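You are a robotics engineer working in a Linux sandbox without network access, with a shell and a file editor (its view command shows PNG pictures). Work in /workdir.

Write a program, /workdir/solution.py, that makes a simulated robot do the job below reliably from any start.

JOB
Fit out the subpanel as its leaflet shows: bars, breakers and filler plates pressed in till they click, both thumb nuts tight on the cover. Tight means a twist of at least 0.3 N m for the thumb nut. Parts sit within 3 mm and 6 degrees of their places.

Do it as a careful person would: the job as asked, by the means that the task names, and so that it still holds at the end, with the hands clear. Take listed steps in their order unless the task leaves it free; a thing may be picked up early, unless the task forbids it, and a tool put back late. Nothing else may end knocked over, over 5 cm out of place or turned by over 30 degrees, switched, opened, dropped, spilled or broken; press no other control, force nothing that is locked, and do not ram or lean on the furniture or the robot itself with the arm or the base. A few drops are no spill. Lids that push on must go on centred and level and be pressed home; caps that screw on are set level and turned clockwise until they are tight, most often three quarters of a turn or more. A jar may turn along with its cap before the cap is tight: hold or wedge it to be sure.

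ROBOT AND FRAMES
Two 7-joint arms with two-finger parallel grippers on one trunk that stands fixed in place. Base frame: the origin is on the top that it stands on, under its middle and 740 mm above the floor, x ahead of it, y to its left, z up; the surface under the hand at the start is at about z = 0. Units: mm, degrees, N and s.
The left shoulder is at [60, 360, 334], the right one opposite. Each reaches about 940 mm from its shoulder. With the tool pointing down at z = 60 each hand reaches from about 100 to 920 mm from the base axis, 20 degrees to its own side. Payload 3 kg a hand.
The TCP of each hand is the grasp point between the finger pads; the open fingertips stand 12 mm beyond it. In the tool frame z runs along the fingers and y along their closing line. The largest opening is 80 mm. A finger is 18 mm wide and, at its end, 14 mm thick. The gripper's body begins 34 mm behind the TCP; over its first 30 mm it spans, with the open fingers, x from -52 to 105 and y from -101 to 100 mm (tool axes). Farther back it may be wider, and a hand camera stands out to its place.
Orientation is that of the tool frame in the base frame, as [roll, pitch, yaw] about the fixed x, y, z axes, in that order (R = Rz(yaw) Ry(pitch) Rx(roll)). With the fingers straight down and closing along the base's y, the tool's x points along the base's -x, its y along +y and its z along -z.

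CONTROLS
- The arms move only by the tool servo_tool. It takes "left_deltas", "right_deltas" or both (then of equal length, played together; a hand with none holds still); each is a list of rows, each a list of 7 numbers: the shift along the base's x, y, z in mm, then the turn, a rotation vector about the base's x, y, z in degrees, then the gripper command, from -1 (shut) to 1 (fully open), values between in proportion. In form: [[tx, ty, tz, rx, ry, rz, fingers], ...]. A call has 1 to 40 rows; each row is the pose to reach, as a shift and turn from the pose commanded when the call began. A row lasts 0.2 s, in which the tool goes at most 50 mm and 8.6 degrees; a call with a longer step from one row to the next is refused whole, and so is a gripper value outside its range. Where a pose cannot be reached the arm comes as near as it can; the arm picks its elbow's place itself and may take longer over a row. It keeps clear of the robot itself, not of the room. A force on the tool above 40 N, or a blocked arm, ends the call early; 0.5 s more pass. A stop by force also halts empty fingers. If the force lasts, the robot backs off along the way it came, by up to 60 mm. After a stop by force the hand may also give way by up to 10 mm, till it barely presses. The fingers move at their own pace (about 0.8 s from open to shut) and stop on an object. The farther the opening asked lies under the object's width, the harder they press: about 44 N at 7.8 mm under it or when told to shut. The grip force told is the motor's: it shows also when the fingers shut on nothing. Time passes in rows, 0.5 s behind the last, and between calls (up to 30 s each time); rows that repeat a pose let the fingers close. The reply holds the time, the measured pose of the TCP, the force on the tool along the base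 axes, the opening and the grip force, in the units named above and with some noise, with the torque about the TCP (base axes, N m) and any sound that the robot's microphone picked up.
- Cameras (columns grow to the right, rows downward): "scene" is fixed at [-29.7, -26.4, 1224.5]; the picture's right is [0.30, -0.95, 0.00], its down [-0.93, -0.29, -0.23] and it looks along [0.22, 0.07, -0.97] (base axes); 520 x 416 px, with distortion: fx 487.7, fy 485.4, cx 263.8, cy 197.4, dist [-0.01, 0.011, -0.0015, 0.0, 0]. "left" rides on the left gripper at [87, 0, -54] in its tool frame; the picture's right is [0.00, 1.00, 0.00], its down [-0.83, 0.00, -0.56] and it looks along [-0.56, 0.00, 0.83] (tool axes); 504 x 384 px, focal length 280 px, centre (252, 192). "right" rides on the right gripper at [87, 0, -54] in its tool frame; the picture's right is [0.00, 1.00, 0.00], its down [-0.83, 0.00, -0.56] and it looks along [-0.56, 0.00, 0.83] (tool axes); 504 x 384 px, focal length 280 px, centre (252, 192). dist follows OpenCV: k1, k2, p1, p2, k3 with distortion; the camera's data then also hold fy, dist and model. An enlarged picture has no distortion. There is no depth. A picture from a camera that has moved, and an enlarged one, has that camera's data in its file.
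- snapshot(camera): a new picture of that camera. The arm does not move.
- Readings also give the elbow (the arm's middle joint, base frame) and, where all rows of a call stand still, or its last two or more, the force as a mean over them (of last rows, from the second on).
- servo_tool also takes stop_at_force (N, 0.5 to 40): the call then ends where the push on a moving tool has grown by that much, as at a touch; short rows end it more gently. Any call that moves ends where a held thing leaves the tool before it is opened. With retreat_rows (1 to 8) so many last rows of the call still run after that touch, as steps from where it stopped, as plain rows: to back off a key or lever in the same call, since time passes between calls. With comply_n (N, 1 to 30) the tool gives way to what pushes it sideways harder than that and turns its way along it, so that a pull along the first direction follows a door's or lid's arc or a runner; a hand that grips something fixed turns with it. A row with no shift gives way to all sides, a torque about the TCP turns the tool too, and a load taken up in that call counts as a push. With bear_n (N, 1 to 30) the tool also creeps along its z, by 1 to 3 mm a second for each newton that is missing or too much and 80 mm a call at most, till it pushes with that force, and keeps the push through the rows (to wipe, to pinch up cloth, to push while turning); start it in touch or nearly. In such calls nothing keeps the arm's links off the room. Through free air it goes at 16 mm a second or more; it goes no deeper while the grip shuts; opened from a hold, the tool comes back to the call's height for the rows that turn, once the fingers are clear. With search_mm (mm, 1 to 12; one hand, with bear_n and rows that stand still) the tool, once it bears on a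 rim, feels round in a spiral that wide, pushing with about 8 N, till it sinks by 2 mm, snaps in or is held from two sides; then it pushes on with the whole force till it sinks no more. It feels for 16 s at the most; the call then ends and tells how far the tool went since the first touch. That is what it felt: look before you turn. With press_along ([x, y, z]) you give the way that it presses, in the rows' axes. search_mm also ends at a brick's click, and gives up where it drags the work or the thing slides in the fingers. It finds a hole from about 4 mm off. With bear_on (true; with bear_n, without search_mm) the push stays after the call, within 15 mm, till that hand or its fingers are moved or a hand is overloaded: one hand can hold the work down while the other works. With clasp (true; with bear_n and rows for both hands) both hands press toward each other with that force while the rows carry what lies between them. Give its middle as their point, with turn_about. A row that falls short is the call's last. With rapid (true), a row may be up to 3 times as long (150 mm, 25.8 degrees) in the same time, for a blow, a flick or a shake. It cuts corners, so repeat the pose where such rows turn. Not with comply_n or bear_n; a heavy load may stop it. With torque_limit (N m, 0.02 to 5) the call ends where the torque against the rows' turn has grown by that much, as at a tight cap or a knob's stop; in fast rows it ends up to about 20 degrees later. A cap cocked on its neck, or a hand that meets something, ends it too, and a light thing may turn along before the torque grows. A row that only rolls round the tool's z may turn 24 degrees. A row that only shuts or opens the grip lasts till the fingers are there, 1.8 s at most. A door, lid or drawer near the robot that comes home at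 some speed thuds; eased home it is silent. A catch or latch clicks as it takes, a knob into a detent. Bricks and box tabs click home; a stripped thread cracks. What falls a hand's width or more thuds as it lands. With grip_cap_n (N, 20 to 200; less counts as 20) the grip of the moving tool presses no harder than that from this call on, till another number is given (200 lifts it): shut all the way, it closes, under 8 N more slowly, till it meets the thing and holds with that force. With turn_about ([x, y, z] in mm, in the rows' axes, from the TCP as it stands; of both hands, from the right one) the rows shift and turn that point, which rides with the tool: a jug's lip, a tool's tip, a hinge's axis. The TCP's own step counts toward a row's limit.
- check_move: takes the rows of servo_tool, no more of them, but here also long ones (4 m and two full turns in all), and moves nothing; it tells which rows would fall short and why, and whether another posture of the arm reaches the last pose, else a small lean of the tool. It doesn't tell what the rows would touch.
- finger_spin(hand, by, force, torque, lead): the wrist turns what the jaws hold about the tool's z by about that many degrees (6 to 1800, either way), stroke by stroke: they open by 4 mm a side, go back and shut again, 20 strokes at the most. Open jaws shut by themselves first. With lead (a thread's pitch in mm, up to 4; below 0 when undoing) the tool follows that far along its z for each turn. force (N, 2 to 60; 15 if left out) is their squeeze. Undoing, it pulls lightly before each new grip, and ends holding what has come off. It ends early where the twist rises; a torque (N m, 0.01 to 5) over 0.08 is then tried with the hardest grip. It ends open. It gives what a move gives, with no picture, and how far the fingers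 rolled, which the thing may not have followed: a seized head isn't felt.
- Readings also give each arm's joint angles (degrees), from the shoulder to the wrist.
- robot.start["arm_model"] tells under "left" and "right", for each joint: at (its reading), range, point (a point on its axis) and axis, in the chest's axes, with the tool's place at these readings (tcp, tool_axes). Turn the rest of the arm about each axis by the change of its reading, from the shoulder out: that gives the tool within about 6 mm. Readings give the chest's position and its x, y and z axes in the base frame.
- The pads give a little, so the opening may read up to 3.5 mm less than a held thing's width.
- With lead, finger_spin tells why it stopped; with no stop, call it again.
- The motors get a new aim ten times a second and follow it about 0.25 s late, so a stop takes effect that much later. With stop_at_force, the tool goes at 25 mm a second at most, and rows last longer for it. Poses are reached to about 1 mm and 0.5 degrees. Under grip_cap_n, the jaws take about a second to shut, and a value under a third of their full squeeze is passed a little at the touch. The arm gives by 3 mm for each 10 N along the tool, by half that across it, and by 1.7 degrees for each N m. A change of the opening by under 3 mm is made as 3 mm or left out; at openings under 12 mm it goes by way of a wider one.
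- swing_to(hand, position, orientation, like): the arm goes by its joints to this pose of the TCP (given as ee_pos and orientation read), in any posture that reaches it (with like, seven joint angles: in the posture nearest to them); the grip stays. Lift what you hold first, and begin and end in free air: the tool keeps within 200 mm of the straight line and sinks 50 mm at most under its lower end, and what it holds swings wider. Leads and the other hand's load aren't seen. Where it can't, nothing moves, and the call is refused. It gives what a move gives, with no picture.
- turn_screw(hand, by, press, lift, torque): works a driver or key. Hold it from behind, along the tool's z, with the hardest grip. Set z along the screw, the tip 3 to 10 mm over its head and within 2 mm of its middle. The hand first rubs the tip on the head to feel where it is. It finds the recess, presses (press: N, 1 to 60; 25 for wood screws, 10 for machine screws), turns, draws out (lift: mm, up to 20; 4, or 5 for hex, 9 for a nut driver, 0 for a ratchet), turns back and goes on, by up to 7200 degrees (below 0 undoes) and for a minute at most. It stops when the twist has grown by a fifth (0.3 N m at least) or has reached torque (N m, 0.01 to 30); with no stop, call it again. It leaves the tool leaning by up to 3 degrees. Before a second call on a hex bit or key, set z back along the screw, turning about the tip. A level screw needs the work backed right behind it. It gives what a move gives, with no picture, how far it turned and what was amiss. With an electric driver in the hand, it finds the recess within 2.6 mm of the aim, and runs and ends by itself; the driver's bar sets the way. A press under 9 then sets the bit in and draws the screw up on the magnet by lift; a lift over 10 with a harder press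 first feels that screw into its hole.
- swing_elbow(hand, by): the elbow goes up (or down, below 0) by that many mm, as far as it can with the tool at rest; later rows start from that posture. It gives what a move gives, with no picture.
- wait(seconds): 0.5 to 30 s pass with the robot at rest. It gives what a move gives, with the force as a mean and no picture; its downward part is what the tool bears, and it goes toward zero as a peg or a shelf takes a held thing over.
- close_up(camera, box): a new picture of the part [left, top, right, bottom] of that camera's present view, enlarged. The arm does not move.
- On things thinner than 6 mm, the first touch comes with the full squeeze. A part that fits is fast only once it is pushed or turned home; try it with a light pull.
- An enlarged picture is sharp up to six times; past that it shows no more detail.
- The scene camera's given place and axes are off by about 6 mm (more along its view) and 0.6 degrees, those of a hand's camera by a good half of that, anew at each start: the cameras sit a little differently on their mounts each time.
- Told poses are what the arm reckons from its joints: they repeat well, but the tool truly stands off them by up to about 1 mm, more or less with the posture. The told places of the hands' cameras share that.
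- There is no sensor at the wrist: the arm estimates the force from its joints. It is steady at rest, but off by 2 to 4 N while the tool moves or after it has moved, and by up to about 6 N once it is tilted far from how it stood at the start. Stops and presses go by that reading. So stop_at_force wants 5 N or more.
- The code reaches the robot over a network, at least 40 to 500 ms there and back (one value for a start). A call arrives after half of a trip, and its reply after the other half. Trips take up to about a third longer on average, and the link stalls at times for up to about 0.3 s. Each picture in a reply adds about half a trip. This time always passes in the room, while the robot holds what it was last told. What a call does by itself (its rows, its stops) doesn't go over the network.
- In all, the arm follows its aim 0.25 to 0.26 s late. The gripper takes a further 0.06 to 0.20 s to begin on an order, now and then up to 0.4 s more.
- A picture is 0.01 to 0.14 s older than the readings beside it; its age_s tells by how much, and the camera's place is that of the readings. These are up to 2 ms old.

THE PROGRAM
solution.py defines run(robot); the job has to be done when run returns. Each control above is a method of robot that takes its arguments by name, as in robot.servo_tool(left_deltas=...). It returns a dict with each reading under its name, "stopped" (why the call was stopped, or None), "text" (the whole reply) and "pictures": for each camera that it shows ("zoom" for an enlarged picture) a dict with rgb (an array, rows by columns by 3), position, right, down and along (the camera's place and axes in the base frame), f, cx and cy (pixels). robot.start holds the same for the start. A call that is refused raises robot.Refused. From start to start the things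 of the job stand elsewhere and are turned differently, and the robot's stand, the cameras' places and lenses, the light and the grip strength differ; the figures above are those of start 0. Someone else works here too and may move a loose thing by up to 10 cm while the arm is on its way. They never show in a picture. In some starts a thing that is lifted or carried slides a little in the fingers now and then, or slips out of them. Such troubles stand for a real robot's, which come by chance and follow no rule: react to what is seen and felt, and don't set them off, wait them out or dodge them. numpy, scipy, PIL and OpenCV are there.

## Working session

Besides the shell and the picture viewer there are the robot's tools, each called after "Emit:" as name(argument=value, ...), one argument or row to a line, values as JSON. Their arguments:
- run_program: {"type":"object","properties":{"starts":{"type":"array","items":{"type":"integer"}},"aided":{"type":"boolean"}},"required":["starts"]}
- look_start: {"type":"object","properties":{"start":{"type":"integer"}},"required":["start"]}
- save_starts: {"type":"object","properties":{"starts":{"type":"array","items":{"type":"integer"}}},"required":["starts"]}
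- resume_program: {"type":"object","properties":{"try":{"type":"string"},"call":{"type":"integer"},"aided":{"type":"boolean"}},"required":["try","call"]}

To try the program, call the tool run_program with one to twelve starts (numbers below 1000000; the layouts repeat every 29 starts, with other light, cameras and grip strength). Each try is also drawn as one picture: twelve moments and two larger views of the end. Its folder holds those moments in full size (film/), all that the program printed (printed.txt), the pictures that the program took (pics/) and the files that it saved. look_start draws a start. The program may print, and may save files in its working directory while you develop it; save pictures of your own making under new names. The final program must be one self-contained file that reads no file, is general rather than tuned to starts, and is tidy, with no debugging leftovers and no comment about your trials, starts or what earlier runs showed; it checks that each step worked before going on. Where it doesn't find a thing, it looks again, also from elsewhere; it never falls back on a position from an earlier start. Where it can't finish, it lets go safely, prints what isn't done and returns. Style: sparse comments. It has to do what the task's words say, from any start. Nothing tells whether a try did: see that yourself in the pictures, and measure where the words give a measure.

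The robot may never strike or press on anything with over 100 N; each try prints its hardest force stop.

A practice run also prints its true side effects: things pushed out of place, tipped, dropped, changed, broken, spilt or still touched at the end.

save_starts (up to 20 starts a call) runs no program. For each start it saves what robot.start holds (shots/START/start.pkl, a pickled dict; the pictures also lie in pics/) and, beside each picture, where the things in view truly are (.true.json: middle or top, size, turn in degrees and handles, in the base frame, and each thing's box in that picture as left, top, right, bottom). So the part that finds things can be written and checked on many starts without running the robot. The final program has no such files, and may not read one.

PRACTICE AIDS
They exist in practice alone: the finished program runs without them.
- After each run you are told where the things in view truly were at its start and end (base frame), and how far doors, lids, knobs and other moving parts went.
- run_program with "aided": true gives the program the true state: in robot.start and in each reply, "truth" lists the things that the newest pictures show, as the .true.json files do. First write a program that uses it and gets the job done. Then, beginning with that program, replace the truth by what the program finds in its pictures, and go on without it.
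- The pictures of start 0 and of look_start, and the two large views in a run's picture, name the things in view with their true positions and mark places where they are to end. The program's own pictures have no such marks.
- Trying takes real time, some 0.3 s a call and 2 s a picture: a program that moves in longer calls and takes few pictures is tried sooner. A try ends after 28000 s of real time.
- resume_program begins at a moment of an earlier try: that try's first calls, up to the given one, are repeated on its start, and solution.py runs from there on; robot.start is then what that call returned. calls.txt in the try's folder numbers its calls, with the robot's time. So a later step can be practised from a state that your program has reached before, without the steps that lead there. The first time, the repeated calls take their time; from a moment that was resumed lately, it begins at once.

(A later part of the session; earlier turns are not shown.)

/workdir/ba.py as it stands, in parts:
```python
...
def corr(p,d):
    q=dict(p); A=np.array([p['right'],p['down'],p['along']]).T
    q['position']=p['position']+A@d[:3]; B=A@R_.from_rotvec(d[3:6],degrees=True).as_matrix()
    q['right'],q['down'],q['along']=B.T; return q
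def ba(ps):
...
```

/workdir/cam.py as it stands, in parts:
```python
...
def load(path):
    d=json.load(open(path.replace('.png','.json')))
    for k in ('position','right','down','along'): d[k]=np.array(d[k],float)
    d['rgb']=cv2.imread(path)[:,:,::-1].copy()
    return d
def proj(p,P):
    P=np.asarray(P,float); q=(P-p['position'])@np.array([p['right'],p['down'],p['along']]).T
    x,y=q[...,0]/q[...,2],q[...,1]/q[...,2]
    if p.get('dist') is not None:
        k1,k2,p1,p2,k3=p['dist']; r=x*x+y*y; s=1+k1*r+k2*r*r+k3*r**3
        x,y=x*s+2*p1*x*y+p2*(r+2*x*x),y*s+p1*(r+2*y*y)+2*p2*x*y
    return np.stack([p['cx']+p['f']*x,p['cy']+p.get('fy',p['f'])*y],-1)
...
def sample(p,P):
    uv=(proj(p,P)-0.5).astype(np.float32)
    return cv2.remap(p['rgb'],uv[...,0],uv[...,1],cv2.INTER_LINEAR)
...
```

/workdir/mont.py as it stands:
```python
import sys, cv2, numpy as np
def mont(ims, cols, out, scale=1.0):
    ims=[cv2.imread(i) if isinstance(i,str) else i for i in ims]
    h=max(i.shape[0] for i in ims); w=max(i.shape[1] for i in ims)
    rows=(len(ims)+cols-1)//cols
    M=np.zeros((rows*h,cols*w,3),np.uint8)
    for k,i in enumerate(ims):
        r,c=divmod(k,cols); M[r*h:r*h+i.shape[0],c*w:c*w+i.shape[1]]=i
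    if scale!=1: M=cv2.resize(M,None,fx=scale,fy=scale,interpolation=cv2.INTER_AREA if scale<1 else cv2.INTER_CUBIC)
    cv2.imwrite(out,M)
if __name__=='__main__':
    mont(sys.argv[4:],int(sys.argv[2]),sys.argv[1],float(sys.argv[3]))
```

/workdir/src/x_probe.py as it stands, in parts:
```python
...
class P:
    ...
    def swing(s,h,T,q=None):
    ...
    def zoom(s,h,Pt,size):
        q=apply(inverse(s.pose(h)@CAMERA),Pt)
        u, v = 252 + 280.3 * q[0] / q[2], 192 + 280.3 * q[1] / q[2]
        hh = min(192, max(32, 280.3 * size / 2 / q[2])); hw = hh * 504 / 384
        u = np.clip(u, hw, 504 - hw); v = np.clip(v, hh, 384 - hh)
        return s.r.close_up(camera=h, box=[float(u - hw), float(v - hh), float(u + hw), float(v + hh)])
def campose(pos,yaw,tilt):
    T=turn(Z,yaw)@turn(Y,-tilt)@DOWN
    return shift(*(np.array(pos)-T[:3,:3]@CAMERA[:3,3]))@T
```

```bash
cd /workdir && cat src/a_head.py src/b_kin.py src/x_probe.py > solution.py; cat >> solution.py <<'E'
def run(robot):
    import json
    b=P(robot)
    seen={}
    def note(r):
        for t in r['truth']: seen[(t['name'],tuple(t['centre']))]=dict(t,t=b.last['t'])
    note(robot.start)
    b.swing('left',campose((380,560,480),0,-28))
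    note(robot.snapshot(camera='left'))
    for pos,yaw in [((520,-60,480),0),((230,-60,480),0),((480,-380,480),0),((250,-520,480),0)]:
        b.swing('right',campose(pos,yaw,-28))
        note(robot.snapshot(camera='right'))
    for pos,yaw in [((480,260,480),0),((230,160,480),0)]:
        b.swing('left',campose(pos,yaw,-28))
        note(robot.snapshot(camera='left'))
    json.dump(list(seen.values()),open('truth.json','w'))
E
python3 - <<'E'
import json,numpy as np
for s in range(29):
    for t in json.load(open(f'/workdir/shots/{s}/pics/000_scene.true.json'))['things']:
        c=np.array(t['centre'][:2]); r=np.linalg.norm(c-[60,-360]); l=np.linalg.norm(c-[60,360])
        if min(r,l)<235 or np.linalg.norm(c)<125: print(s,t['name'],c,round(r),round(l),t['yaw'])
E
```

```text
0 red breaker [111.  35.] 398 329 -62.0
0 blue breaker [145. 169.] 536 209 157.0
1 blue breaker [ 236. -222.] 224 608 -112.0
1 blue breaker [ 283. -331.] 225 726 -99.0
2 subpanel cover [251. 452.] 834 212 104.0
2 white main breaker [ 220. -207.] 221 589 -163.0
2 blue breaker [ 241. -349.] 181 732 37.0
3 red breaker [ 244. -226.] 228 614 11.0
3 blue breaker [ 263. -355.] 203 743 -134.0
3 filler plate [131. 215.] 579 161 36.0
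4 white main breaker [ 291. -327.] 233 725 -42.0
4 filler plate [  83. -189.] 173 549 -6.0
5 red breaker [ 178. -209.] 192 581 -82.0
5 red breaker [ 268. -324.] 211 715 53.0
6 red breaker [ 236. -285.] 191 669 -15.0
7 red breaker [139. 203.] 569 176 65.0
7 blue breaker [ 246. -238.] 222 626 -174.0
8 subpanel cover [285. 400.] 793 229 80.0
8 red breaker [ 238. -467.] 208 846 -60.0
8 filler plate [ 206. -291.] 161 667 76.0
9 green ground bar [193. 253.] 627 171 -103.0
9 blue breaker [ 213. -238.] 196 617 127.0
10 red breaker [ 204. -345.] 145 720 -73.0
10 blue breaker [ 162. -489.] 164 855 -86.0
12 white main breaker [182. 260.] 632 158 -171.0
12 red breaker [ 167. -250.] 153 619 -51.0
12 filler plate [ 63. -87.] 273 447 -152.0
13 green ground bar [ 240. -279.] 197 664 -66.0
13 blue breaker [ 173. -469.] 157 837 -128.0
13 filler plate [  61. -152.] 208 512 112.0
14 blue breaker [ 187. -247.] 170 620 5.0
14 yellow breaker [ 230. -393.] 173 772 91.0
15 white main breaker [ 154. -203.] 183 571 35.0
16 blue breaker [ 107. -212.] 155 574 143.0
17 yellow breaker [ 228. -485.] 209 862 109.0
17 red breaker [ 216. -363.] 156 740 15.0
17 blue breaker [ 132. -210.] 166 575 -72.0
17 filler plate [ 254. -231.] 233 622 34.0
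18 red breaker [ 163. -222.] 172 591 -93.0
19 white main breaker [ 216. -202.] 222 583 120.0
19 blue breaker [ 275. -392.] 217 782 -174.0
20 white main breaker [ 82. 150.] 510 211 -100.0
20 blue breaker [ 249. -249.] 219 638 122.0
20 filler plate [190. 201.] 576 205 4.0
20 filler plate [ 134. -170.] 204 535 -95.0
21 yellow breaker [ 207. -202.] 216 581 69.0
21 filler plate [ 257. -323.] 200 711 -31.0
22 yellow breaker [ 128. -218.] 157 582 16.0
23 red breaker [ 214. -333.] 156 710 -76.0
23 blue breaker [122. -20.] 346 385 -86.0
23 red breaker [ 135. -178.] 197 543 -149.0
24 filler plate [ 230. -308.] 178 689 58.0
24 thumb nut [204. 228.] 605 195 122.0
26 filler plate [173. 220.] 591 180 -127.0
26 filler plate [ 76. -10.] 350 370 4.0
27 blue breaker [ 237. -263.] 202 648 110.0
28 blue breaker [ 221. -264.] 187 644 -82.0
```

Emit:
run_program(
  starts=[4],
  aided=true,
)

```text
start 4: the program ran to its end; ended at 17 s after 14 calls; force stops 0; side effects: none; picture: runs/007_start4/film.png
truly, at the start (base frame, mm): subpanel cover middle [416.0, 434.0, 27.0], turned 168.0 degrees; white neutral bar middle [518.0, 28.0, 12.0], turned -82.0 degrees; green ground bar middle [450.0, -84.0, 12.0], turned -100.0 degrees; white main breaker middle [291.0, -327.0, 25.0], turned -42.0 degrees; red breaker middle [129.0, -96.0, 12.0], turned 129.0 degrees; blue breaker middle [652.0, -248.0, 12.0], turned 42.0 degrees; blue breaker middle [540.0, -208.0, 12.0], turned -44.0 degrees; yellow breaker middle [466.0, -374.0, 12.0], turned 40.0 degrees; red breaker middle [447.0, -181.0, 12.0], turned 112.0 degrees; blue breaker middle [271.0, -532.0, 12.0], turned -172.0 degrees; filler plate middle [367.0, -228.0, 11.0], turned 14.0 degrees; filler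 plate middle [83.0, -189.0, 11.0], turned -6.0 degrees; thumb nut middle [442.0, 56.0, 9.0], turned -144.0 degrees; thumb nut middle [451.0, 190.0, 9.0], turned 29.0 degrees; subpanel leaflet middle [664.0, 40.0, 133.0], turned -90.0 degrees; cover rest middle [387.0, 345.0, 9.0], turned -106.0 degrees
truly, at the end (base frame, mm): subpanel cover middle [416.0, 434.0, 27.0], turned 168.0 degrees; white neutral bar middle [518.0, 28.0, 12.0], turned -82.0 degrees; green ground bar middle [450.0, -84.0, 12.0], turned -100.0 degrees; white main breaker middle [291.0, -327.0, 25.0], turned -42.0 degrees; red breaker middle [129.0, -96.0, 12.0], turned 129.0 degrees; blue breaker middle [652.0, -248.0, 12.0], turned 42.0 degrees; blue breaker middle [540.0, -208.0, 12.0], turned -44.0 degrees; yellow breaker middle [466.0, -374.0, 12.0], turned 40.0 degrees; red breaker middle [447.0, -181.0, 12.0], turned 112.0 degrees; blue breaker middle [271.0, -532.0, 12.0], turned -172.0 degrees; filler plate middle [367.0, -228.0, 11.0], turned 14.0 degrees; filler plate middle [83.0, -189.0, 11.0], turned -6.0 degrees; thumb nut middle [442.0, 56.0, 9.0], turned -144.0 degrees; thumb nut middle [451.0, 190.0, 9.0], turned 29.0 degrees; cover rest middle [387.0, 345.0, 9.0], turned -106.0 degrees
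```

```bash
cd /workdir && cat > show.py <<'E'
import sys,glob,cv2
from mont import mont
def L(f):
    i=cv2.imread(f); cv2.putText(i,f.split('/')[-1][:-4],(2,16),0,.55,(0,0,255),2); return i
run=glob.glob(f'runs/{int(sys.argv[1]):03d}_*')[0]
fs=sorted(glob.glob(run+'/pics/*.png'),key=lambda f:int(f.split('/')[-1].split('_')[0]))
sel=[]
for a in sys.argv[4:]:
    lo,hi=(a.split('-')+[a])[:2]
    sel+=[f for f in fs if int(lo)<=int(f.split('/')[-1].split('_')[0])<=int(hi)]
mont([L(f) for f in sel],int(sys.argv[2]),'tmp/a.png',float(sys.argv[3]))
E
python3 show.py 7 4 0.8 1-99; grep -E "plan|refus" runs/007_start4/log.txt
```

```text
plan [-17.79  -7.58  -4.84 116.32 -11.04  97.3  -21.3 ] [0.02]
plan [ 22.09  24.69   4.95  74.03  10.7  106.35  27.78] [0.03]
plan [ 33.84 -20.74   8.22 130.24  20.85  92.25  37.73] [0.07]
plan [ -1.19   3.11  -0.82 103.34  -0.92 101.53  -1.98] [0.]
plan [-18.59 -31.89  -5.23 138.75 -13.23  99.12 -21.47] [0.02]
plan [  7.71   4.59   2.2  101.55   4.57 101.47   9.76] [0.]
plan [ 24.5  -31.75   6.   138.86  16.42  97.6   27.49] [0.04]
```

View /workdir/tmp/a.png

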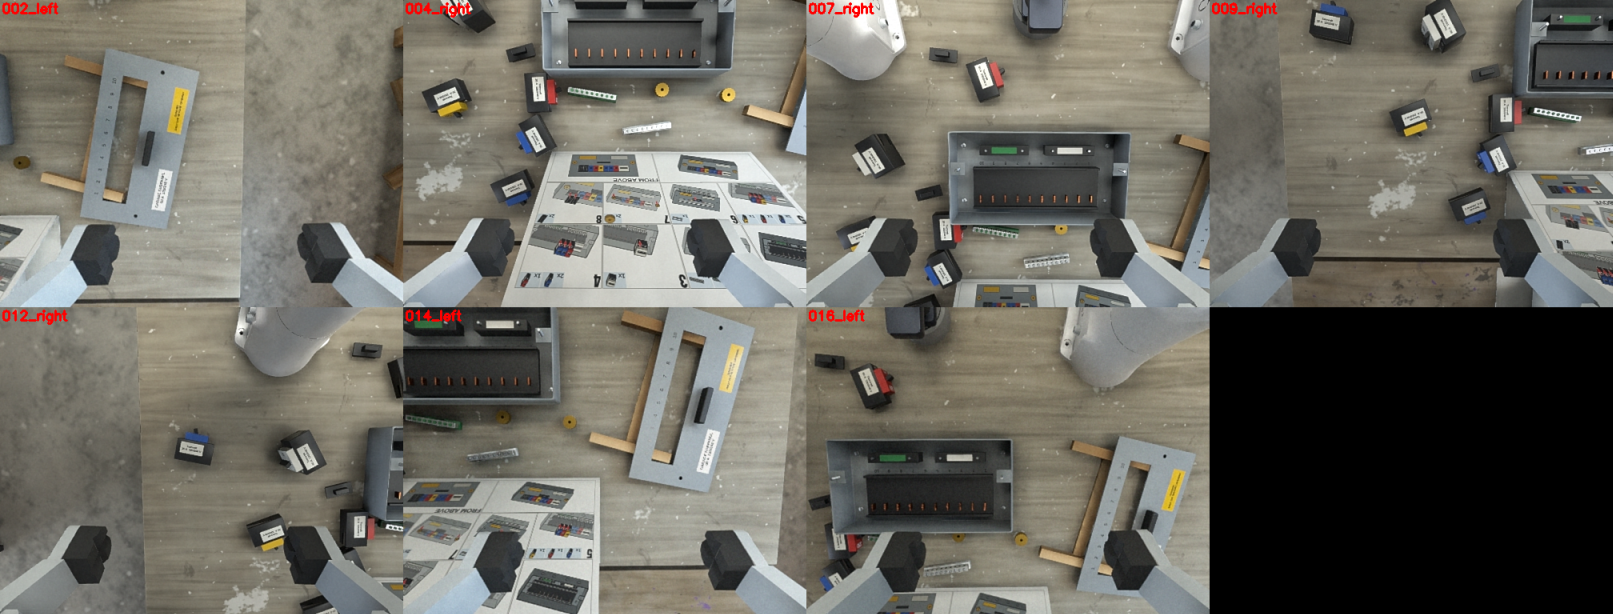

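```bash
cd /workdir && cat src/a_head.py src/b_kin.py src/x_probe.py > solution.py; cat >> solution.py <<'E'
def run(robot):
    import json
    b=P(robot)
    seen={}; done=set()
    spots=[('left',(380,560,480)),('right',(520,-60,480)),('right',(230,-60,480)),('right',(480,-380,480)),('right',(250,-480,480)),('left',(480,260,480)),('left',(230,160,480))]
    def note(r):
        for t in r['truth']: seen[(t['name'],tuple(t['centre']))]=dict(t,t=b.last['t'])
    note(robot.start)
    for i,(h,pos) in enumerate(spots):
        b.swing(h,campose(pos,0,-28))
        note(robot.snapshot(camera=h))
        for k,t in list(seen.items()):
            if 'leaflet' in k[0] or 'rest' in k[0] or k in done: continue
            if np.argmin([np.linalg.norm(np.array(p[:2])-k[1][:2]) for _,p in spots])==i:
                b.zoom(h,k[1],400 if 'cover' in k[0] else 170); done.add(k)
    json.dump(list(seen.values()),open('truth.json','w'))
E
```

```text
(no output)
```

Emit:
run_program(
  starts=[60,61,63,66,67,68,70,71,74,75,77,78],
  aided=true,
)

```text
start 60: the program ran to its end; ended at 27 s after 28 calls; force stops 0; side effects: none; picture: runs/008_start60/film.png
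truly, at the start (base frame, mm): subpanel cover middle [251.0, 452.0, 26.0], turned 104.0 degrees; white neutral bar middle [441.0, 200.0, 7.0], turned 84.0 degrees; green ground bar middle [505.0, -6.0, 7.0], turned 53.0 degrees; white main breaker middle [220.0, -207.0, 25.0], turned -163.0 degrees; red breaker middle [154.0, 72.0, 12.0], turned 97.0 degrees; blue breaker middle [544.0, -185.0, 12.0], turned -152.0 degrees; blue breaker middle [241.0, -349.0, 12.0], turned 37.0 degrees; yellow breaker middle [427.0, -111.0, 12.0], turned -150.0 degrees; red breaker middle [469.0, -310.0, 12.0], turned -169.0 degrees; blue breaker middle [410.0, -198.0, 12.0], turned 153.0 degrees; filler plate middle [317.0, -147.0, 11.0], turned 62.0 degrees; filler plate middle [409.0, -391.0, 11.0], turned 109.0 degrees; thumb nut middle [496.0, 202.0, 9.0], turned 154.0 degrees; thumb nut middle [464.0, 92.0, 9.0], turned -122.0 degrees; subpanel leaflet middle [671.0, 108.0, 133.0], turned -90.0 degrees; manifold leaflet middle [886.0, 130.0, 133.0], turned 90.0 degrees
truly, at the end (base frame, mm): subpanel cover middle [251.0, 452.0, 26.0], turned 104.0 degrees; white neutral bar middle [441.0, 200.0, 7.0], turned 84.0 degrees; green ground bar middle [505.0, -6.0, 7.0], turned 53.0 degrees; white main breaker middle [220.0, -207.0, 25.0], turned -163.0 degrees; red breaker middle [154.0, 72.0, 12.0], turned 97.0 degrees; blue breaker middle [544.0, -185.0, 12.0], turned -152.0 degrees; blue breaker middle [241.0, -349.0, 12.0], turned 37.0 degrees; yellow breaker middle [427.0, -111.0, 12.0], turned -150.0 degrees; red breaker middle [469.0, -310.0, 12.0], turned -169.0 degrees; blue breaker middle [410.0, -198.0, 12.0], turned 153.0 degrees; filler plate middle [317.0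, -147.0, 11.0], turned 62.0 degrees; filler plate middle [409.0, -391.0, 11.0], turned 109.0 degrees; thumb nut middle [496.0, 202.0, 9.0], turned 154.0 degrees; thumb nut middle [464.0, 92.0, 9.0], turned -122.0 degrees

start 61: the program ran to its end; ended at 17 s after 28 calls; force stops 0; side effects: none; picture: runs/008_start61/film.png
truly, at the start (base frame, mm): subpanel cover middle [304.0, 543.0, 31.0], turned 170.0 degrees; white neutral bar middle [452.0, 200.0, 7.0], turned 94.0 degrees; green ground bar middle [502.0, -4.0, 7.0], turned 108.0 degrees; white main breaker middle [642.0, 25.0, 25.0], turned 12.0 degrees; red breaker middle [244.0, -226.0, 12.0], turned 11.0 degrees; blue breaker middle [364.0, -98.0, 12.0], turned -118.0 degrees; yellow breaker middle [365.0, -3.0, 12.0], turned 126.0 degrees; red breaker middle [346.0, -213.0, 12.0], turned 116.0 degrees; blue breaker middle [263.0, -355.0, 12.0], turned -134.0 degrees; filler plate middle [131.0, 215.0, 11.0], turned 36.0 degrees; filler plate middle [573.0, -223.0, 11.0], turned -27.0 degrees; thumb nut middle [472.0, 372.0, 9.0], turned -177.0 degrees; thumb nut middle [441.0, 305.0, 9.0], turned 35.0 degrees; subpanel leaflet middle [618.0, 307.0, 133.0], turned -89.0 degrees; cover rest middle [334.0, 505.0, 9.0], turned -87.0 degrees
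truly, at the end (base frame, mm): subpanel cover middle [304.0, 543.0, 31.0], turned 170.0 degrees; white neutral bar middle [452.0, 200.0, 7.0], turned 94.0 degrees; green ground bar middle [502.0, -4.0, 7.0], turned 108.0 degrees; white main breaker middle [642.0, 25.0, 25.0], turned 12.0 degrees; red breaker middle [244.0, -226.0, 12.0], turned 11.0 degrees; blue breaker middle [364.0, -98.0, 12.0], turned -118.0 degrees; blue breaker middle [134.0, 24.0, 12.0], turned -141.0 degrees; yellow breaker middle [365.0, -3.0, 12.0], turned 126.0 degrees; red breaker middle [346.0, -213.0, 12.0], turned 116.0 degrees; blue breaker middle [263.0, -355.0, 12.0], turned -134.0 degrees; filler plate middle [131.0, 215.0, 11.0], turned 36.0 degrees; filler plate middle [573.0, -223.0, 11.0], turned -27.0 degrees; thumb nut middle [472.0, 372.0, 9.0], turned -177.0 degrees; thumb nut middle [441.0, 305.0, 9.0], turned 35.0 degrees

start 63: the program ran to its end; ended at 17 s after 28 calls; force stops 0; side effects: none; picture: runs/008_start63/film.png
truly, at the start (base frame, mm): subpanel cover middle [393.0, 627.0, 24.0], turned -105.0 degrees; white neutral bar middle [441.0, 271.0, 8.0], turned -73.0 degrees; green ground bar middle [501.0, 35.0, 7.0], turned -174.0 degrees; white main breaker middle [605.0, -58.0, 25.0], turned -44.0 degrees; red breaker middle [178.0, -209.0, 12.0], turned -82.0 degrees; blue breaker middle [358.0, -128.0, 12.0], turned -83.0 degrees; yellow breaker middle [461.0, -263.0, 12.0], turned -173.0 degrees; red breaker middle [268.0, -324.0, 12.0], turned 53.0 degrees; blue breaker middle [468.0, -94.0, 12.0], turned 83.0 degrees; filler plate middle [160.0, 10.0, 11.0], turned -170.0 degrees; filler plate middle [152.0,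 -66.0, 11.0], turned 63.0 degrees; thumb nut middle [471.0, 148.0, 9.0], turned 161.0 degrees; thumb nut middle [503.0, 309.0, 9.0], turned 59.0 degrees; subpanel leaflet middle [659.0, 289.0, 133.0], turned -90.0 degrees; cover rest middle [389.0, 525.0, 9.0], turned -104.0 degrees; manifold leaflet middle [886.0, 230.0, 133.0], turned 90.0 degrees
truly, at the end (base frame, mm): subpanel cover middle [393.0, 627.0, 24.0], turned -105.0 degrees; white neutral bar middle [441.0, 271.0, 8.0], turned -73.0 degrees; green ground bar middle [501.0, 35.0, 7.0], turned -174.0 degrees; white main breaker middle [605.0, -58.0, 25.0], turned -44.0 degrees; red breaker middle [178.0, -209.0, 12.0], turned -82.0 degrees; blue breaker middle [358.0, -128.0, 12.0], turned -83.0 degrees; blue breaker middle [319.0, 8.0, 35.0], turned 102.0 degrees; yellow breaker middle [461.0, -263.0, 12.0], turned -173.0 degrees; red breaker middle [268.0, -324.0, 12.0], turned 53.0 degrees; blue breaker middle [468.0, -94.0, 12.0], turned 83.0 degrees; filler plate middle [160.0, 10.0, 11.0], turned -170.0 degrees; filler plate middle [152.0, -66.0, 11.0], turned 63.0 degrees; thumb nut middle [471.0, 148.0, 9.0], turned 161.0 degrees; thumb nut middle [503.0, 309.0, 9.0], turned 59.0 degrees

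start 66: the program ran to its end; ended at 23 s after 28 calls; force stops 0; side effects: none; picture: runs/008_start66/film.png
truly, at the start (base frame, mm): subpanel cover middle [285.0, 400.0, 26.0], turned 80.0 degrees; white neutral bar middle [482.0, 70.0, 7.0], turned -138.0 degrees; green ground bar middle [469.0, -19.0, 7.0], turned 155.0 degrees; white main breaker middle [643.0, -228.0, 25.0], turned -101.0 degrees; red breaker middle [238.0, -467.0, 12.0], turned -60.0 degrees; blue breaker middle [362.0, -299.0, 12.0], turned 77.0 degrees; blue breaker middle [506.0, -165.0, 12.0], turned -27.0 degrees; yellow breaker middle [344.0, -218.0, 12.0], turned 94.0 degrees; red breaker middle [520.0, -262.0, 35.0], turned -97.0 degrees; blue breaker middle [539.0, -375.0, 12.0], turned 99.0 degrees; filler plate middle [433.0, -400.0, 11.0], turned 11.0 degrees; filler plate middle [206.0, -291.0, 11.0], turned 76.0 degrees; thumb nut middle [487.0, 147.0, 9.0], turned 110.0 degrees; thumb nut middle [515.0, -79.0, 9.0], turned 13.0 degrees; subpanel leaflet middle [662.0, 132.0, 133.0], turned -92.0 degrees; cover rest middle [371.0, 332.0, 9.0], turned -74.0 degrees
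truly, at the end (base frame, mm): subpanel cover middle [285.0, 400.0, 26.0], turned 80.0 degrees; white neutral bar middle [482.0, 70.0, 7.0], turned -138.0 degrees; green ground bar middle [469.0, -19.0, 7.0], turned 155.0 degrees; white main breaker middle [643.0, -228.0, 25.0], turned -101.0 degrees; red breaker middle [238.0, -467.0, 12.0], turned -60.0 degrees; blue breaker middle [362.0, -299.0, 12.0], turned 77.0 degrees; blue breaker middle [506.0, -165.0, 12.0], turned -27.0 degrees; yellow breaker middle [344.0, -218.0, 12.0], turned 94.0 degrees; red breaker middle [520.0, -262.0, 35.0], turned -97.0 degrees; blue breaker middle [539.0, -375.0, 12.0], turned 99.0 degrees; filler plate middle [433.0, -400.0, 11.0], turned 11.0 degrees; filler plate middle [206.0, -291.0, 11.0], turned 76.0 degrees; thumb nut middle [487.0, 147.0, 9.0], turned 110.0 degrees; thumb nut middle [515.0, -79.0, 9.0], turned 13.0 degrees; cover rest middle [371.0, 332.0, 9.0], turned -74.0 degrees

start 67: the program ran to its end; ended at 27 s after 28 calls; force stops 0; side effects: none; picture: runs/008_start67/film.png
truly, at the start (base frame, mm): subpanel cover middle [343.0, 541.0, 31.0], turned -4.0 degrees; white neutral bar middle [502.0, 156.0, 7.0], turned 96.0 degrees; green ground bar middle [193.0, 253.0, 7.0], turned -103.0 degrees; white main breaker middle [101.0, -112.0, 25.0], turned -94.0 degrees; red breaker middle [561.0, -102.0, 12.0], turned -105.0 degrees; blue breaker middle [113.0, 84.0, 12.0], turned -12.0 degrees; yellow breaker middle [497.0, 42.0, 12.0], turned -72.0 degrees; red breaker middle [473.0, -270.0, 12.0], turned -58.0 degrees; blue breaker middle [213.0, -238.0, 12.0], turned 127.0 degrees; filler plate middle [391.0, -47.0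, 11.0], turned 81.0 degrees; filler plate middle [351.0, -128.0, 11.0], turned 53.0 degrees; thumb nut middle [495.0, 260.0, 9.0], turned -148.0 degrees; thumb nut middle [441.0, 269.0, 9.0], turned 67.0 degrees; subpanel leaflet middle [673.0, 193.0, 133.0], turned -90.0 degrees; cover rest middle [364.0, 528.0, 9.0], turned -104.0 degrees
truly, at the end (base frame, mm): subpanel cover middle [343.0, 541.0, 31.0], turned -4.0 degrees; white neutral bar middle [502.0, 156.0, 7.0], turned 96.0 degrees; green ground bar middle [193.0, 253.0, 7.0], turned -103.0 degrees; white main breaker middle [101.0, -112.0, 25.0], turned -94.0 degrees; red breaker middle [561.0, -102.0, 12.0], turned -105.0 degrees; blue breaker middle [113.0, 84.0, 12.0], turned -12.0 degrees; blue breaker middle [365.0, -332.0, 12.0], turned 99.0 degrees; yellow breaker middle [497.0, 42.0, 12.0], turned -72.0 degrees; red breaker middle [473.0, -270.0, 12.0], turned -58.0 degrees; blue breaker middle [213.0, -238.0, 12.0], turned 127.0 degrees; filler plate middle [391.0, -47.0, 11.0], turned 81.0 degrees; filler plate middle [351.0, -128.0, 11.0], turned 53.0 degrees; thumb nut middle [495.0, 260.0, 9.0], turned -148.0 degrees; thumb nut middle [441.0, 269.0, 9.0], turned 67.0 degrees

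start 68: the program ran to its end; ended at 18 s after 28 calls; force stops 0; side effects: none; picture: runs/008_start68/film.png
truly, at the start (base frame, mm): subpanel cover middle [294.0, 409.0, 25.0], turned 106.0 degrees; white neutral bar middle [495.0, 93.0, 7.0], turned 86.0 degrees; green ground bar middle [303.0, -322.0, 7.0], turned -116.0 degrees; red breaker middle [204.0, -345.0, 12.0], turned -73.0 degrees; blue breaker middle [162.0, -489.0, 12.0], turned -86.0 degrees; blue breaker middle [506.0, -205.0, 12.0], turned -89.0 degrees; yellow breaker middle [396.0, -374.0, 12.0], turned -154.0 degrees; red breaker middle [459.0, -491.0, 12.0], turned 129.0 degrees; blue breaker middle [616.0, -239.0, 12.0], turned 102.0 degrees; filler plate middle [180.0, -91.0, 11.0], turned -80.0 degrees; filler plate middle [396.0, -266.0, 11.0], turned -139.0 degrees; thumb nut middle [437.0, 180.0, 9.0], turned -30.0 degrees; thumb nut middle [458.0, -53.0, 9.0], turned 178.0 degrees; subpanel leaflet middle [653.0, 77.0, 133.0], turned -84.0 degrees; cover rest middle [324.0, 310.0, 9.0], turned -92.0 degrees
truly, at the end (base frame, mm): subpanel cover middle [294.0, 409.0, 25.0], turned 106.0 degrees; white neutral bar middle [495.0, 93.0, 7.0], turned 86.0 degrees; green ground bar middle [303.0, -322.0, 7.0], turned -116.0 degrees; white main breaker middle [101.0, -215.0, 25.0], turned -13.0 degrees; red breaker middle [204.0, -345.0, 12.0], turned -73.0 degrees; blue breaker middle [162.0, -489.0, 12.0], turned -86.0 degrees; blue breaker middle [506.0, -205.0, 12.0], turned -89.0 degrees; yellow breaker middle [396.0, -374.0, 12.0], turned -154.0 degrees; red breaker middle [459.0, -491.0, 12.0], turned 129.0 degrees; blue breaker middle [616.0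, -239.0, 12.0], turned 102.0 degrees; filler plate middle [180.0, -91.0, 11.0], turned -80.0 degrees; filler plate middle [396.0, -266.0, 11.0], turned -139.0 degrees; thumb nut middle [437.0, 180.0, 9.0], turned -30.0 degrees; thumb nut middle [458.0, -53.0, 9.0], turned 178.0 degrees; cover rest middle [324.0, 310.0, 9.0], turned -92.0 degrees

start 70: the program ran to its end; ended at 29 s after 28 calls; force stops 0; side effects: none; picture: runs/008_start70/film.png
truly, at the start (base frame, mm): subpanel cover middle [292.0, 605.0, 30.0], turned 177.0 degrees; white neutral bar middle [490.0, 245.0, 12.0], turned -90.0 degrees; green ground bar middle [494.0, 133.0, 7.0], turned 121.0 degrees; white main breaker middle [182.0, 260.0, 25.0], turned -171.0 degrees; red breaker middle [167.0, -250.0, 12.0], turned -51.0 degrees; blue breaker middle [383.0, -135.0, 12.0], turned 94.0 degrees; blue breaker middle [443.0, -264.0, 12.0], turned -155.0 degrees; yellow breaker middle [557.0, -172.0, 12.0], turned 49.0 degrees; red breaker middle [304.0, -319.0, 12.0], turned -22.0 degrees; blue breaker middle [270.0, -165.0, 35.0], turned -93.0 degrees; filler plate middle [63.0, -87.0, 11.0], turned -152.0 degrees; filler plate middle [484.0, -47.0, 11.0], turned 104.0 degrees; thumb nut middle [514.0, 327.0, 9.0], turned 105.0 degrees; thumb nut middle [442.0, 250.0, 9.0], turned 110.0 degrees; cover rest middle [318.0, 508.0, 9.0], turned -104.0 degrees; subpanel leaflet middle [654.0, 256.0, 133.0], turned -90.0 degrees
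truly, at the end (base frame, mm): subpanel cover middle [292.0, 605.0, 30.0], turned 177.0 degrees; white neutral bar middle [490.0, 245.0, 12.0], turned -90.0 degrees; green ground bar middle [494.0, 133.0, 7.0], turned 121.0 degrees; white main breaker middle [182.0, 260.0, 25.0], turned -171.0 degrees; red breaker middle [167.0, -250.0, 12.0], turned -51.0 degrees; blue breaker middle [383.0, -135.0, 12.0], turned 94.0 degrees; blue breaker middle [443.0, -264.0, 12.0], turned -155.0 degrees; yellow breaker middle [557.0, -172.0, 12.0], turned 49.0 degrees; red breaker middle [304.0, -319.0, 12.0], turned -22.0 degrees; blue breaker middle [270.0, -165.0, 35.0], turned -93.0 degrees; filler plate middle [63.0, -87.0, 11.0], turned -152.0 degrees; filler plate middle [484.0, -47.0, 11.0], turned 104.0 degrees; thumb nut middle [514.0, 327.0, 9.0], turned 105.0 degrees; thumb nut middle [442.0, 250.0, 9.0], turned 110.0 degrees

start 71: the program ran to its end; ended at 17 s after 28 calls; force stops 0; side effects: none; picture: runs/008_start71/film.png
truly, at the start (base frame, mm): subpanel cover middle [331.0, 298.0, 29.0], turned -14.0 degrees; white neutral bar middle [500.0, -41.0, 7.0], turned 15.0 degrees; green ground bar middle [240.0, -279.0, 7.0], turned -66.0 degrees; white main breaker middle [527.0, -438.0, 25.0], turned -52.0 degrees; red breaker middle [508.0, -146.0, 12.0], turned 27.0 degrees; blue breaker middle [173.0, -469.0, 12.0], turned -128.0 degrees; blue breaker middle [400.0, -458.0, 12.0], turned -118.0 degrees; yellow breaker middle [359.0, -220.0, 12.0], turned -46.0 degrees; red breaker middle [355.0, -329.0, 12.0], turned -36.0 degrees; blue breaker middle [584.0, -269.0, 12.0], turned -112.0 degrees; thumb nut middle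 [476.0, 48.0, 9.0], turned -98.0 degrees; thumb nut middle [453.0, 138.0, 9.0], turned -16.0 degrees; subpanel leaflet middle [670.0, 31.0, 133.0], turned -90.0 degrees; cover rest middle [407.0, 312.0, 9.0], turned -95.0 degrees; manifold leaflet middle [886.0, 30.0, 133.0], turned 90.0 degrees
truly, at the end (base frame, mm): subpanel cover middle [331.0, 298.0, 29.0], turned -14.0 degrees; white neutral bar middle [500.0, -41.0, 7.0], turned 15.0 degrees; green ground bar middle [240.0, -279.0, 7.0], turned -66.0 degrees; white main breaker middle [527.0, -438.0, 25.0], turned -52.0 degrees; red breaker middle [508.0, -146.0, 12.0], turned 27.0 degrees; blue breaker middle [173.0, -469.0, 12.0], turned -128.0 degrees; blue breaker middle [400.0, -458.0, 12.0], turned -118.0 degrees; yellow breaker middle [359.0, -220.0, 12.0], turned -46.0 degrees; red breaker middle [355.0, -329.0, 12.0], turned -36.0 degrees; blue breaker middle [584.0, -269.0, 12.0], turned -112.0 degrees; filler plate middle [61.0, -152.0, 11.0], turned 112.0 degrees; filler plate middle [131.0, -50.0, 11.0], turned -135.0 degrees; thumb nut middle [476.0, 48.0, 9.0], turned -98.0 degrees; thumb nut middle [453.0, 138.0, 9.0], turned -16.0 degrees; cover rest middle [407.0, 312.0, 9.0], turned -95.0 degrees

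start 74: the program ran to its end; ended at 21 s after 28 calls; force stops 0; side effects: none; picture: runs/008_start74/film.png
truly, at the start (base frame, mm): subpanel cover middle [232.0, 569.0, 31.0], turned -18.0 degrees; white neutral bar middle [488.0, 290.0, 7.0], turned -9.0 degrees; green ground bar middle [126.0, 65.0, 7.0], turned 141.0 degrees; white main breaker middle [190.0, -96.0, 25.0], turned -6.0 degrees; red breaker middle [323.0, -191.0, 12.0], turned -44.0 degrees; blue breaker middle [107.0, -212.0, 12.0], turned 143.0 degrees; blue breaker middle [442.0, -114.0, 12.0], turned 0.0 degrees; yellow breaker middle [324.0, -29.0, 12.0], turned -103.0 degrees; red breaker middle [610.0, -61.0, 12.0], turned 32.0 degrees; blue breaker middle [513.0, -276.0, 12.0], turned 65.0 degrees; filler plate middle [382.0, -327.0, 11.0], turned 176.0 degrees; filler plate middle [211.0, -313.0, 11.0], turned -158.0 degrees; thumb nut middle [454.0, 183.0, 9.0], turned 115.0 degrees; thumb nut middle [515.0, 217.0, 9.0], turned -99.0 degrees; subpanel leaflet middle [664.0, 240.0, 133.0], turned -90.0 degrees
truly, at the end (base frame, mm): subpanel cover middle [232.0, 569.0, 31.0], turned -18.0 degrees; white neutral bar middle [488.0, 290.0, 7.0], turned -9.0 degrees; green ground bar middle [126.0, 65.0, 7.0], turned 141.0 degrees; white main breaker middle [190.0, -96.0, 25.0], turned -6.0 degrees; red breaker middle [323.0, -191.0, 12.0], turned -44.0 degrees; blue breaker middle [107.0, -212.0, 12.0], turned 143.0 degrees; blue breaker middle [442.0, -114.0, 12.0], turned 0.0 degrees; yellow breaker middle [324.0, -29.0, 12.0], turned -103.0 degrees; red breaker middle [610.0, -61.0, 12.0], turned 32.0 degrees; blue breaker middle [513.0,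 -276.0, 12.0], turned 65.0 degrees; filler plate middle [382.0, -327.0, 11.0], turned 176.0 degrees; filler plate middle [211.0, -313.0, 11.0], turned -158.0 degrees; thumb nut middle [454.0, 183.0, 9.0], turned 115.0 degrees; thumb nut middle [515.0, 217.0, 9.0], turned -99.0 degrees

start 75: the program ran to its end; ended at 22 s after 28 calls; force stops 0; side effects: none; picture: runs/008_start75/film.png
truly, at the start (base frame, mm): subpanel cover middle [344.0, 430.0, 23.0], turned 116.0 degrees; white neutral bar middle [518.0, 55.0, 12.0], turned -71.0 degrees; green ground bar middle [455.0, 1.0, 7.0], turned -89.0 degrees; white main breaker middle [378.0, -413.0, 25.0], turned 139.0 degrees; blue breaker middle [484.0, -204.0, 12.0], turned -124.0 degrees; blue breaker middle [526.0, -325.0, 12.0], turned 92.0 degrees; yellow breaker middle [227.0, -485.0, 12.0], turned 109.0 degrees; red breaker middle [216.0, -363.0, 12.0], turned 15.0 degrees; filler plate middle [253.0, -231.0, 11.0], turned 34.0 degrees; filler plate middle [369.0, -316.0, 11.0], turned 102.0 degrees; thumb nut middle [455.0, 182.0, 9.0], turned 73.0 degrees; thumb nut middle [455.0, -106.0, 9.0], turned -154.0 degrees; subpanel leaflet middle [664.0, 40.0, 133.0], turned -90.0 degrees; cover rest middle [355.0, 327.0, 9.0], turned -87.0 degrees; manifold leaflet middle [886.0, 30.0, 133.0], turned 90.0 degrees
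truly, at the end (base frame, mm): subpanel cover middle [344.0, 430.0, 23.0], turned 116.0 degrees; white neutral bar middle [518.0, 55.0, 12.0], turned -71.0 degrees; green ground bar middle [455.0, 1.0, 7.0], turned -89.0 degrees; white main breaker middle [378.0, -413.0, 25.0], turned 139.0 degrees; red breaker middle [143.0, -82.0, 12.0], turned -168.0 degrees; blue breaker middle [484.0, -204.0, 12.0], turned -124.0 degrees; blue breaker middle [526.0, -325.0, 12.0], turned 92.0 degrees; yellow breaker middle [227.0, -485.0, 12.0], turned 109.0 degrees; red breaker middle [216.0, -363.0, 12.0], turned 15.0 degrees; blue breaker middle [132.0, -210.0, 12.0], turned -72.0 degrees; filler plate middle [253.0, -231.0, 11.0], turned 34.0 degrees; filler plate middle [369.0, -316.0, 11.0], turned 102.0 degrees; thumb nut middle [455.0, 182.0, 9.0], turned 73.0 degrees; thumb nut middle [455.0, -106.0, 9.0], turned -154.0 degrees; cover rest middle [355.0, 327.0, 9.0], turned -87.0 degrees

start 77: the program ran to its end; ended at 22 s after 28 calls; force stops 0; side effects: none; picture: runs/008_start77/film.png
truly, at the start (base frame, mm): subpanel cover middle [396.0, 526.0, 26.0], turned -87.0 degrees; white neutral bar middle [485.0, 241.0, 7.0], turned 83.0 degrees; green ground bar middle [425.0, 3.0, 7.0], turned -103.0 degrees; white main breaker middle [216.0, -202.0, 25.0], turned 120.0 degrees; red breaker middle [459.0, -265.0, 12.0], turned 152.0 degrees; blue breaker middle [512.0, -144.0, 12.0], turned -172.0 degrees; blue breaker middle [275.0, -392.0, 12.0], turned -174.0 degrees; yellow breaker middle [340.0, -279.0, 12.0], turned -98.0 degrees; red breaker middle [443.0, -136.0, 12.0], turned 10.0 degrees; blue breaker middle [227.0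, -96.0, 35.0], turned -69.0 degrees; thumb nut middle [417.0, 128.0, 9.0], turned 85.0 degrees; thumb nut middle [416.0, 290.0, 9.0], turned -63.0 degrees; subpanel leaflet middle [614.0, 140.0, 133.0], turned -90.0 degrees; manifold leaflet middle [836.0, 130.0, 133.0], turned 90.0 degrees; cover rest middle [347.0, 445.0, 9.0], turned -85.0 degrees
truly, at the end (base frame, mm): subpanel cover middle [396.0, 526.0, 26.0], turned -87.0 degrees; white neutral bar middle [485.0, 241.0, 7.0], turned 83.0 degrees; green ground bar middle [425.0, 3.0, 7.0], turned -103.0 degrees; white main breaker middle [216.0, -202.0, 25.0], turned 120.0 degrees; red breaker middle [459.0, -265.0, 12.0], turned 152.0 degrees; blue breaker middle [512.0, -144.0, 12.0], turned -172.0 degrees; blue breaker middle [275.0, -392.0, 12.0], turned -174.0 degrees; yellow breaker middle [340.0, -279.0, 12.0], turned -98.0 degrees; red breaker middle [443.0, -136.0, 12.0], turned 10.0 degrees; blue breaker middle [227.0, -96.0, 35.0], turned -69.0 degrees; filler plate middle [86.0, -84.0, 11.0], turned 84.0 degrees; filler plate middle [54.0, -193.0, 11.0], turned -157.0 degrees; thumb nut middle [417.0, 128.0, 9.0], turned 85.0 degrees; thumb nut middle [416.0, 290.0, 9.0], turned -63.0 degrees; subpanel leaflet middle [614.0, 140.0, 133.0], turned -90.0 degrees

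start 78: the program ran to its end; ended at 18 s after 28 calls; force stops 0; side effects: none; picture: runs/008_start78/film.png
truly, at the start (base frame, mm): subpanel cover middle [326.0, 632.0, 23.0], turned 75.0 degrees; white neutral bar middle [523.0, 100.0, 7.0], turned -82.0 degrees; green ground bar middle [552.0, -25.0, 7.0], turned 147.0 degrees; white main breaker middle [82.0, 150.0, 25.0], turned -100.0 degrees; red breaker middle [137.0, -3.0, 12.0], turned 111.0 degrees; blue breaker middle [476.0, -240.0, 12.0], turned 62.0 degrees; blue breaker middle [446.0, -68.0, 12.0], turned 110.0 degrees; yellow breaker middle [353.0, -168.0, 12.0], turned -159.0 degrees; red breaker middle [296.0, -52.0, 12.0], turned 59.0 degrees; blue breaker middle [249.0, -249.0, 12.0], turned 122.0 degrees; filler plate middle [190.0, 201.0, 11.0], turned 4.0 degrees; filler plate middle [134.0, -170.0, 11.0], turned -95.0 degrees; thumb nut middle [462.0, 198.0, 9.0], turned -165.0 degrees; thumb nut middle [510.0, 322.0, 9.0], turned 57.0 degrees; subpanel leaflet middle [664.0, 240.0, 133.0], turned -90.0 degrees; cover rest middle [318.0, 555.0, 9.0], turned -88.0 degrees
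truly, at the end (base frame, mm): subpanel cover middle [326.0, 632.0, 23.0], turned 75.0 degrees; white neutral bar middle [523.0, 100.0, 7.0], turned -82.0 degrees; green ground bar middle [552.0, -25.0, 7.0], turned 147.0 degrees; white main breaker middle [82.0, 150.0, 25.0], turned -100.0 degrees; red breaker middle [137.0, -3.0, 12.0], turned 111.0 degrees; blue breaker middle [476.0, -240.0, 12.0], turned 62.0 degrees; blue breaker middle [446.0, -68.0, 12.0], turned 110.0 degrees; yellow breaker middle [353.0, -168.0, 12.0], turned -159.0 degrees; red breaker middle [296.0, -52.0, 12.0], turned 59.0 degrees; blue breaker middle [249.0, -249.0, 12.0], turned 122.0 degrees; filler plate middle [190.0, 201.0, 11.0], turned 4.0 degrees; filler plate middle [134.0, -170.0, 11.0], turned -95.0 degrees; thumb nut middle [462.0, 198.0, 9.0], turned -165.0 degrees; thumb nut middle [510.0, 322.0, 9.0], turned 57.0 degrees
```

```bash
cd /workdir
python3 - <<'E'
from cam import *
from mont import mont
import glob
ims=[]
for r in sorted(glob.glob('runs/008_*')):
    ps=[load(f) for f in sorted(glob.glob(r+'/pics/*.png')) if 'zoom' not in f and '000_' not in f]
    y,x=np.meshgrid(np.arange(820,-600,-2.2),np.arange(720,-20,-2.2))
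    P=np.stack([x,y,0*x+15],-1)
    best=np.full(x.shape,1e9); out=np.zeros(x.shape+(3,),np.uint8)
    for p in ps:
        uv=proj(p,P); ok=(uv[...,0]>1)&(uv[...,0]<503)&(uv[...,1]>1)&(uv[...,1]<268)
        d=np.linalg.norm(P[...,:2]-p['position'][:2],axis=-1); d[~ok]=2e9
        m=d<best; best[m]=d[m]; out[m]=sample(p,P)[m]
    out=out[:,:,::-1].copy(); cv2.putText(out,r[-2:],(2,30),0,.7,(0,0,255),2); ims.append(out)
mont(ims,3,'tmp/a.png')
E
```

```text
(no output)
```

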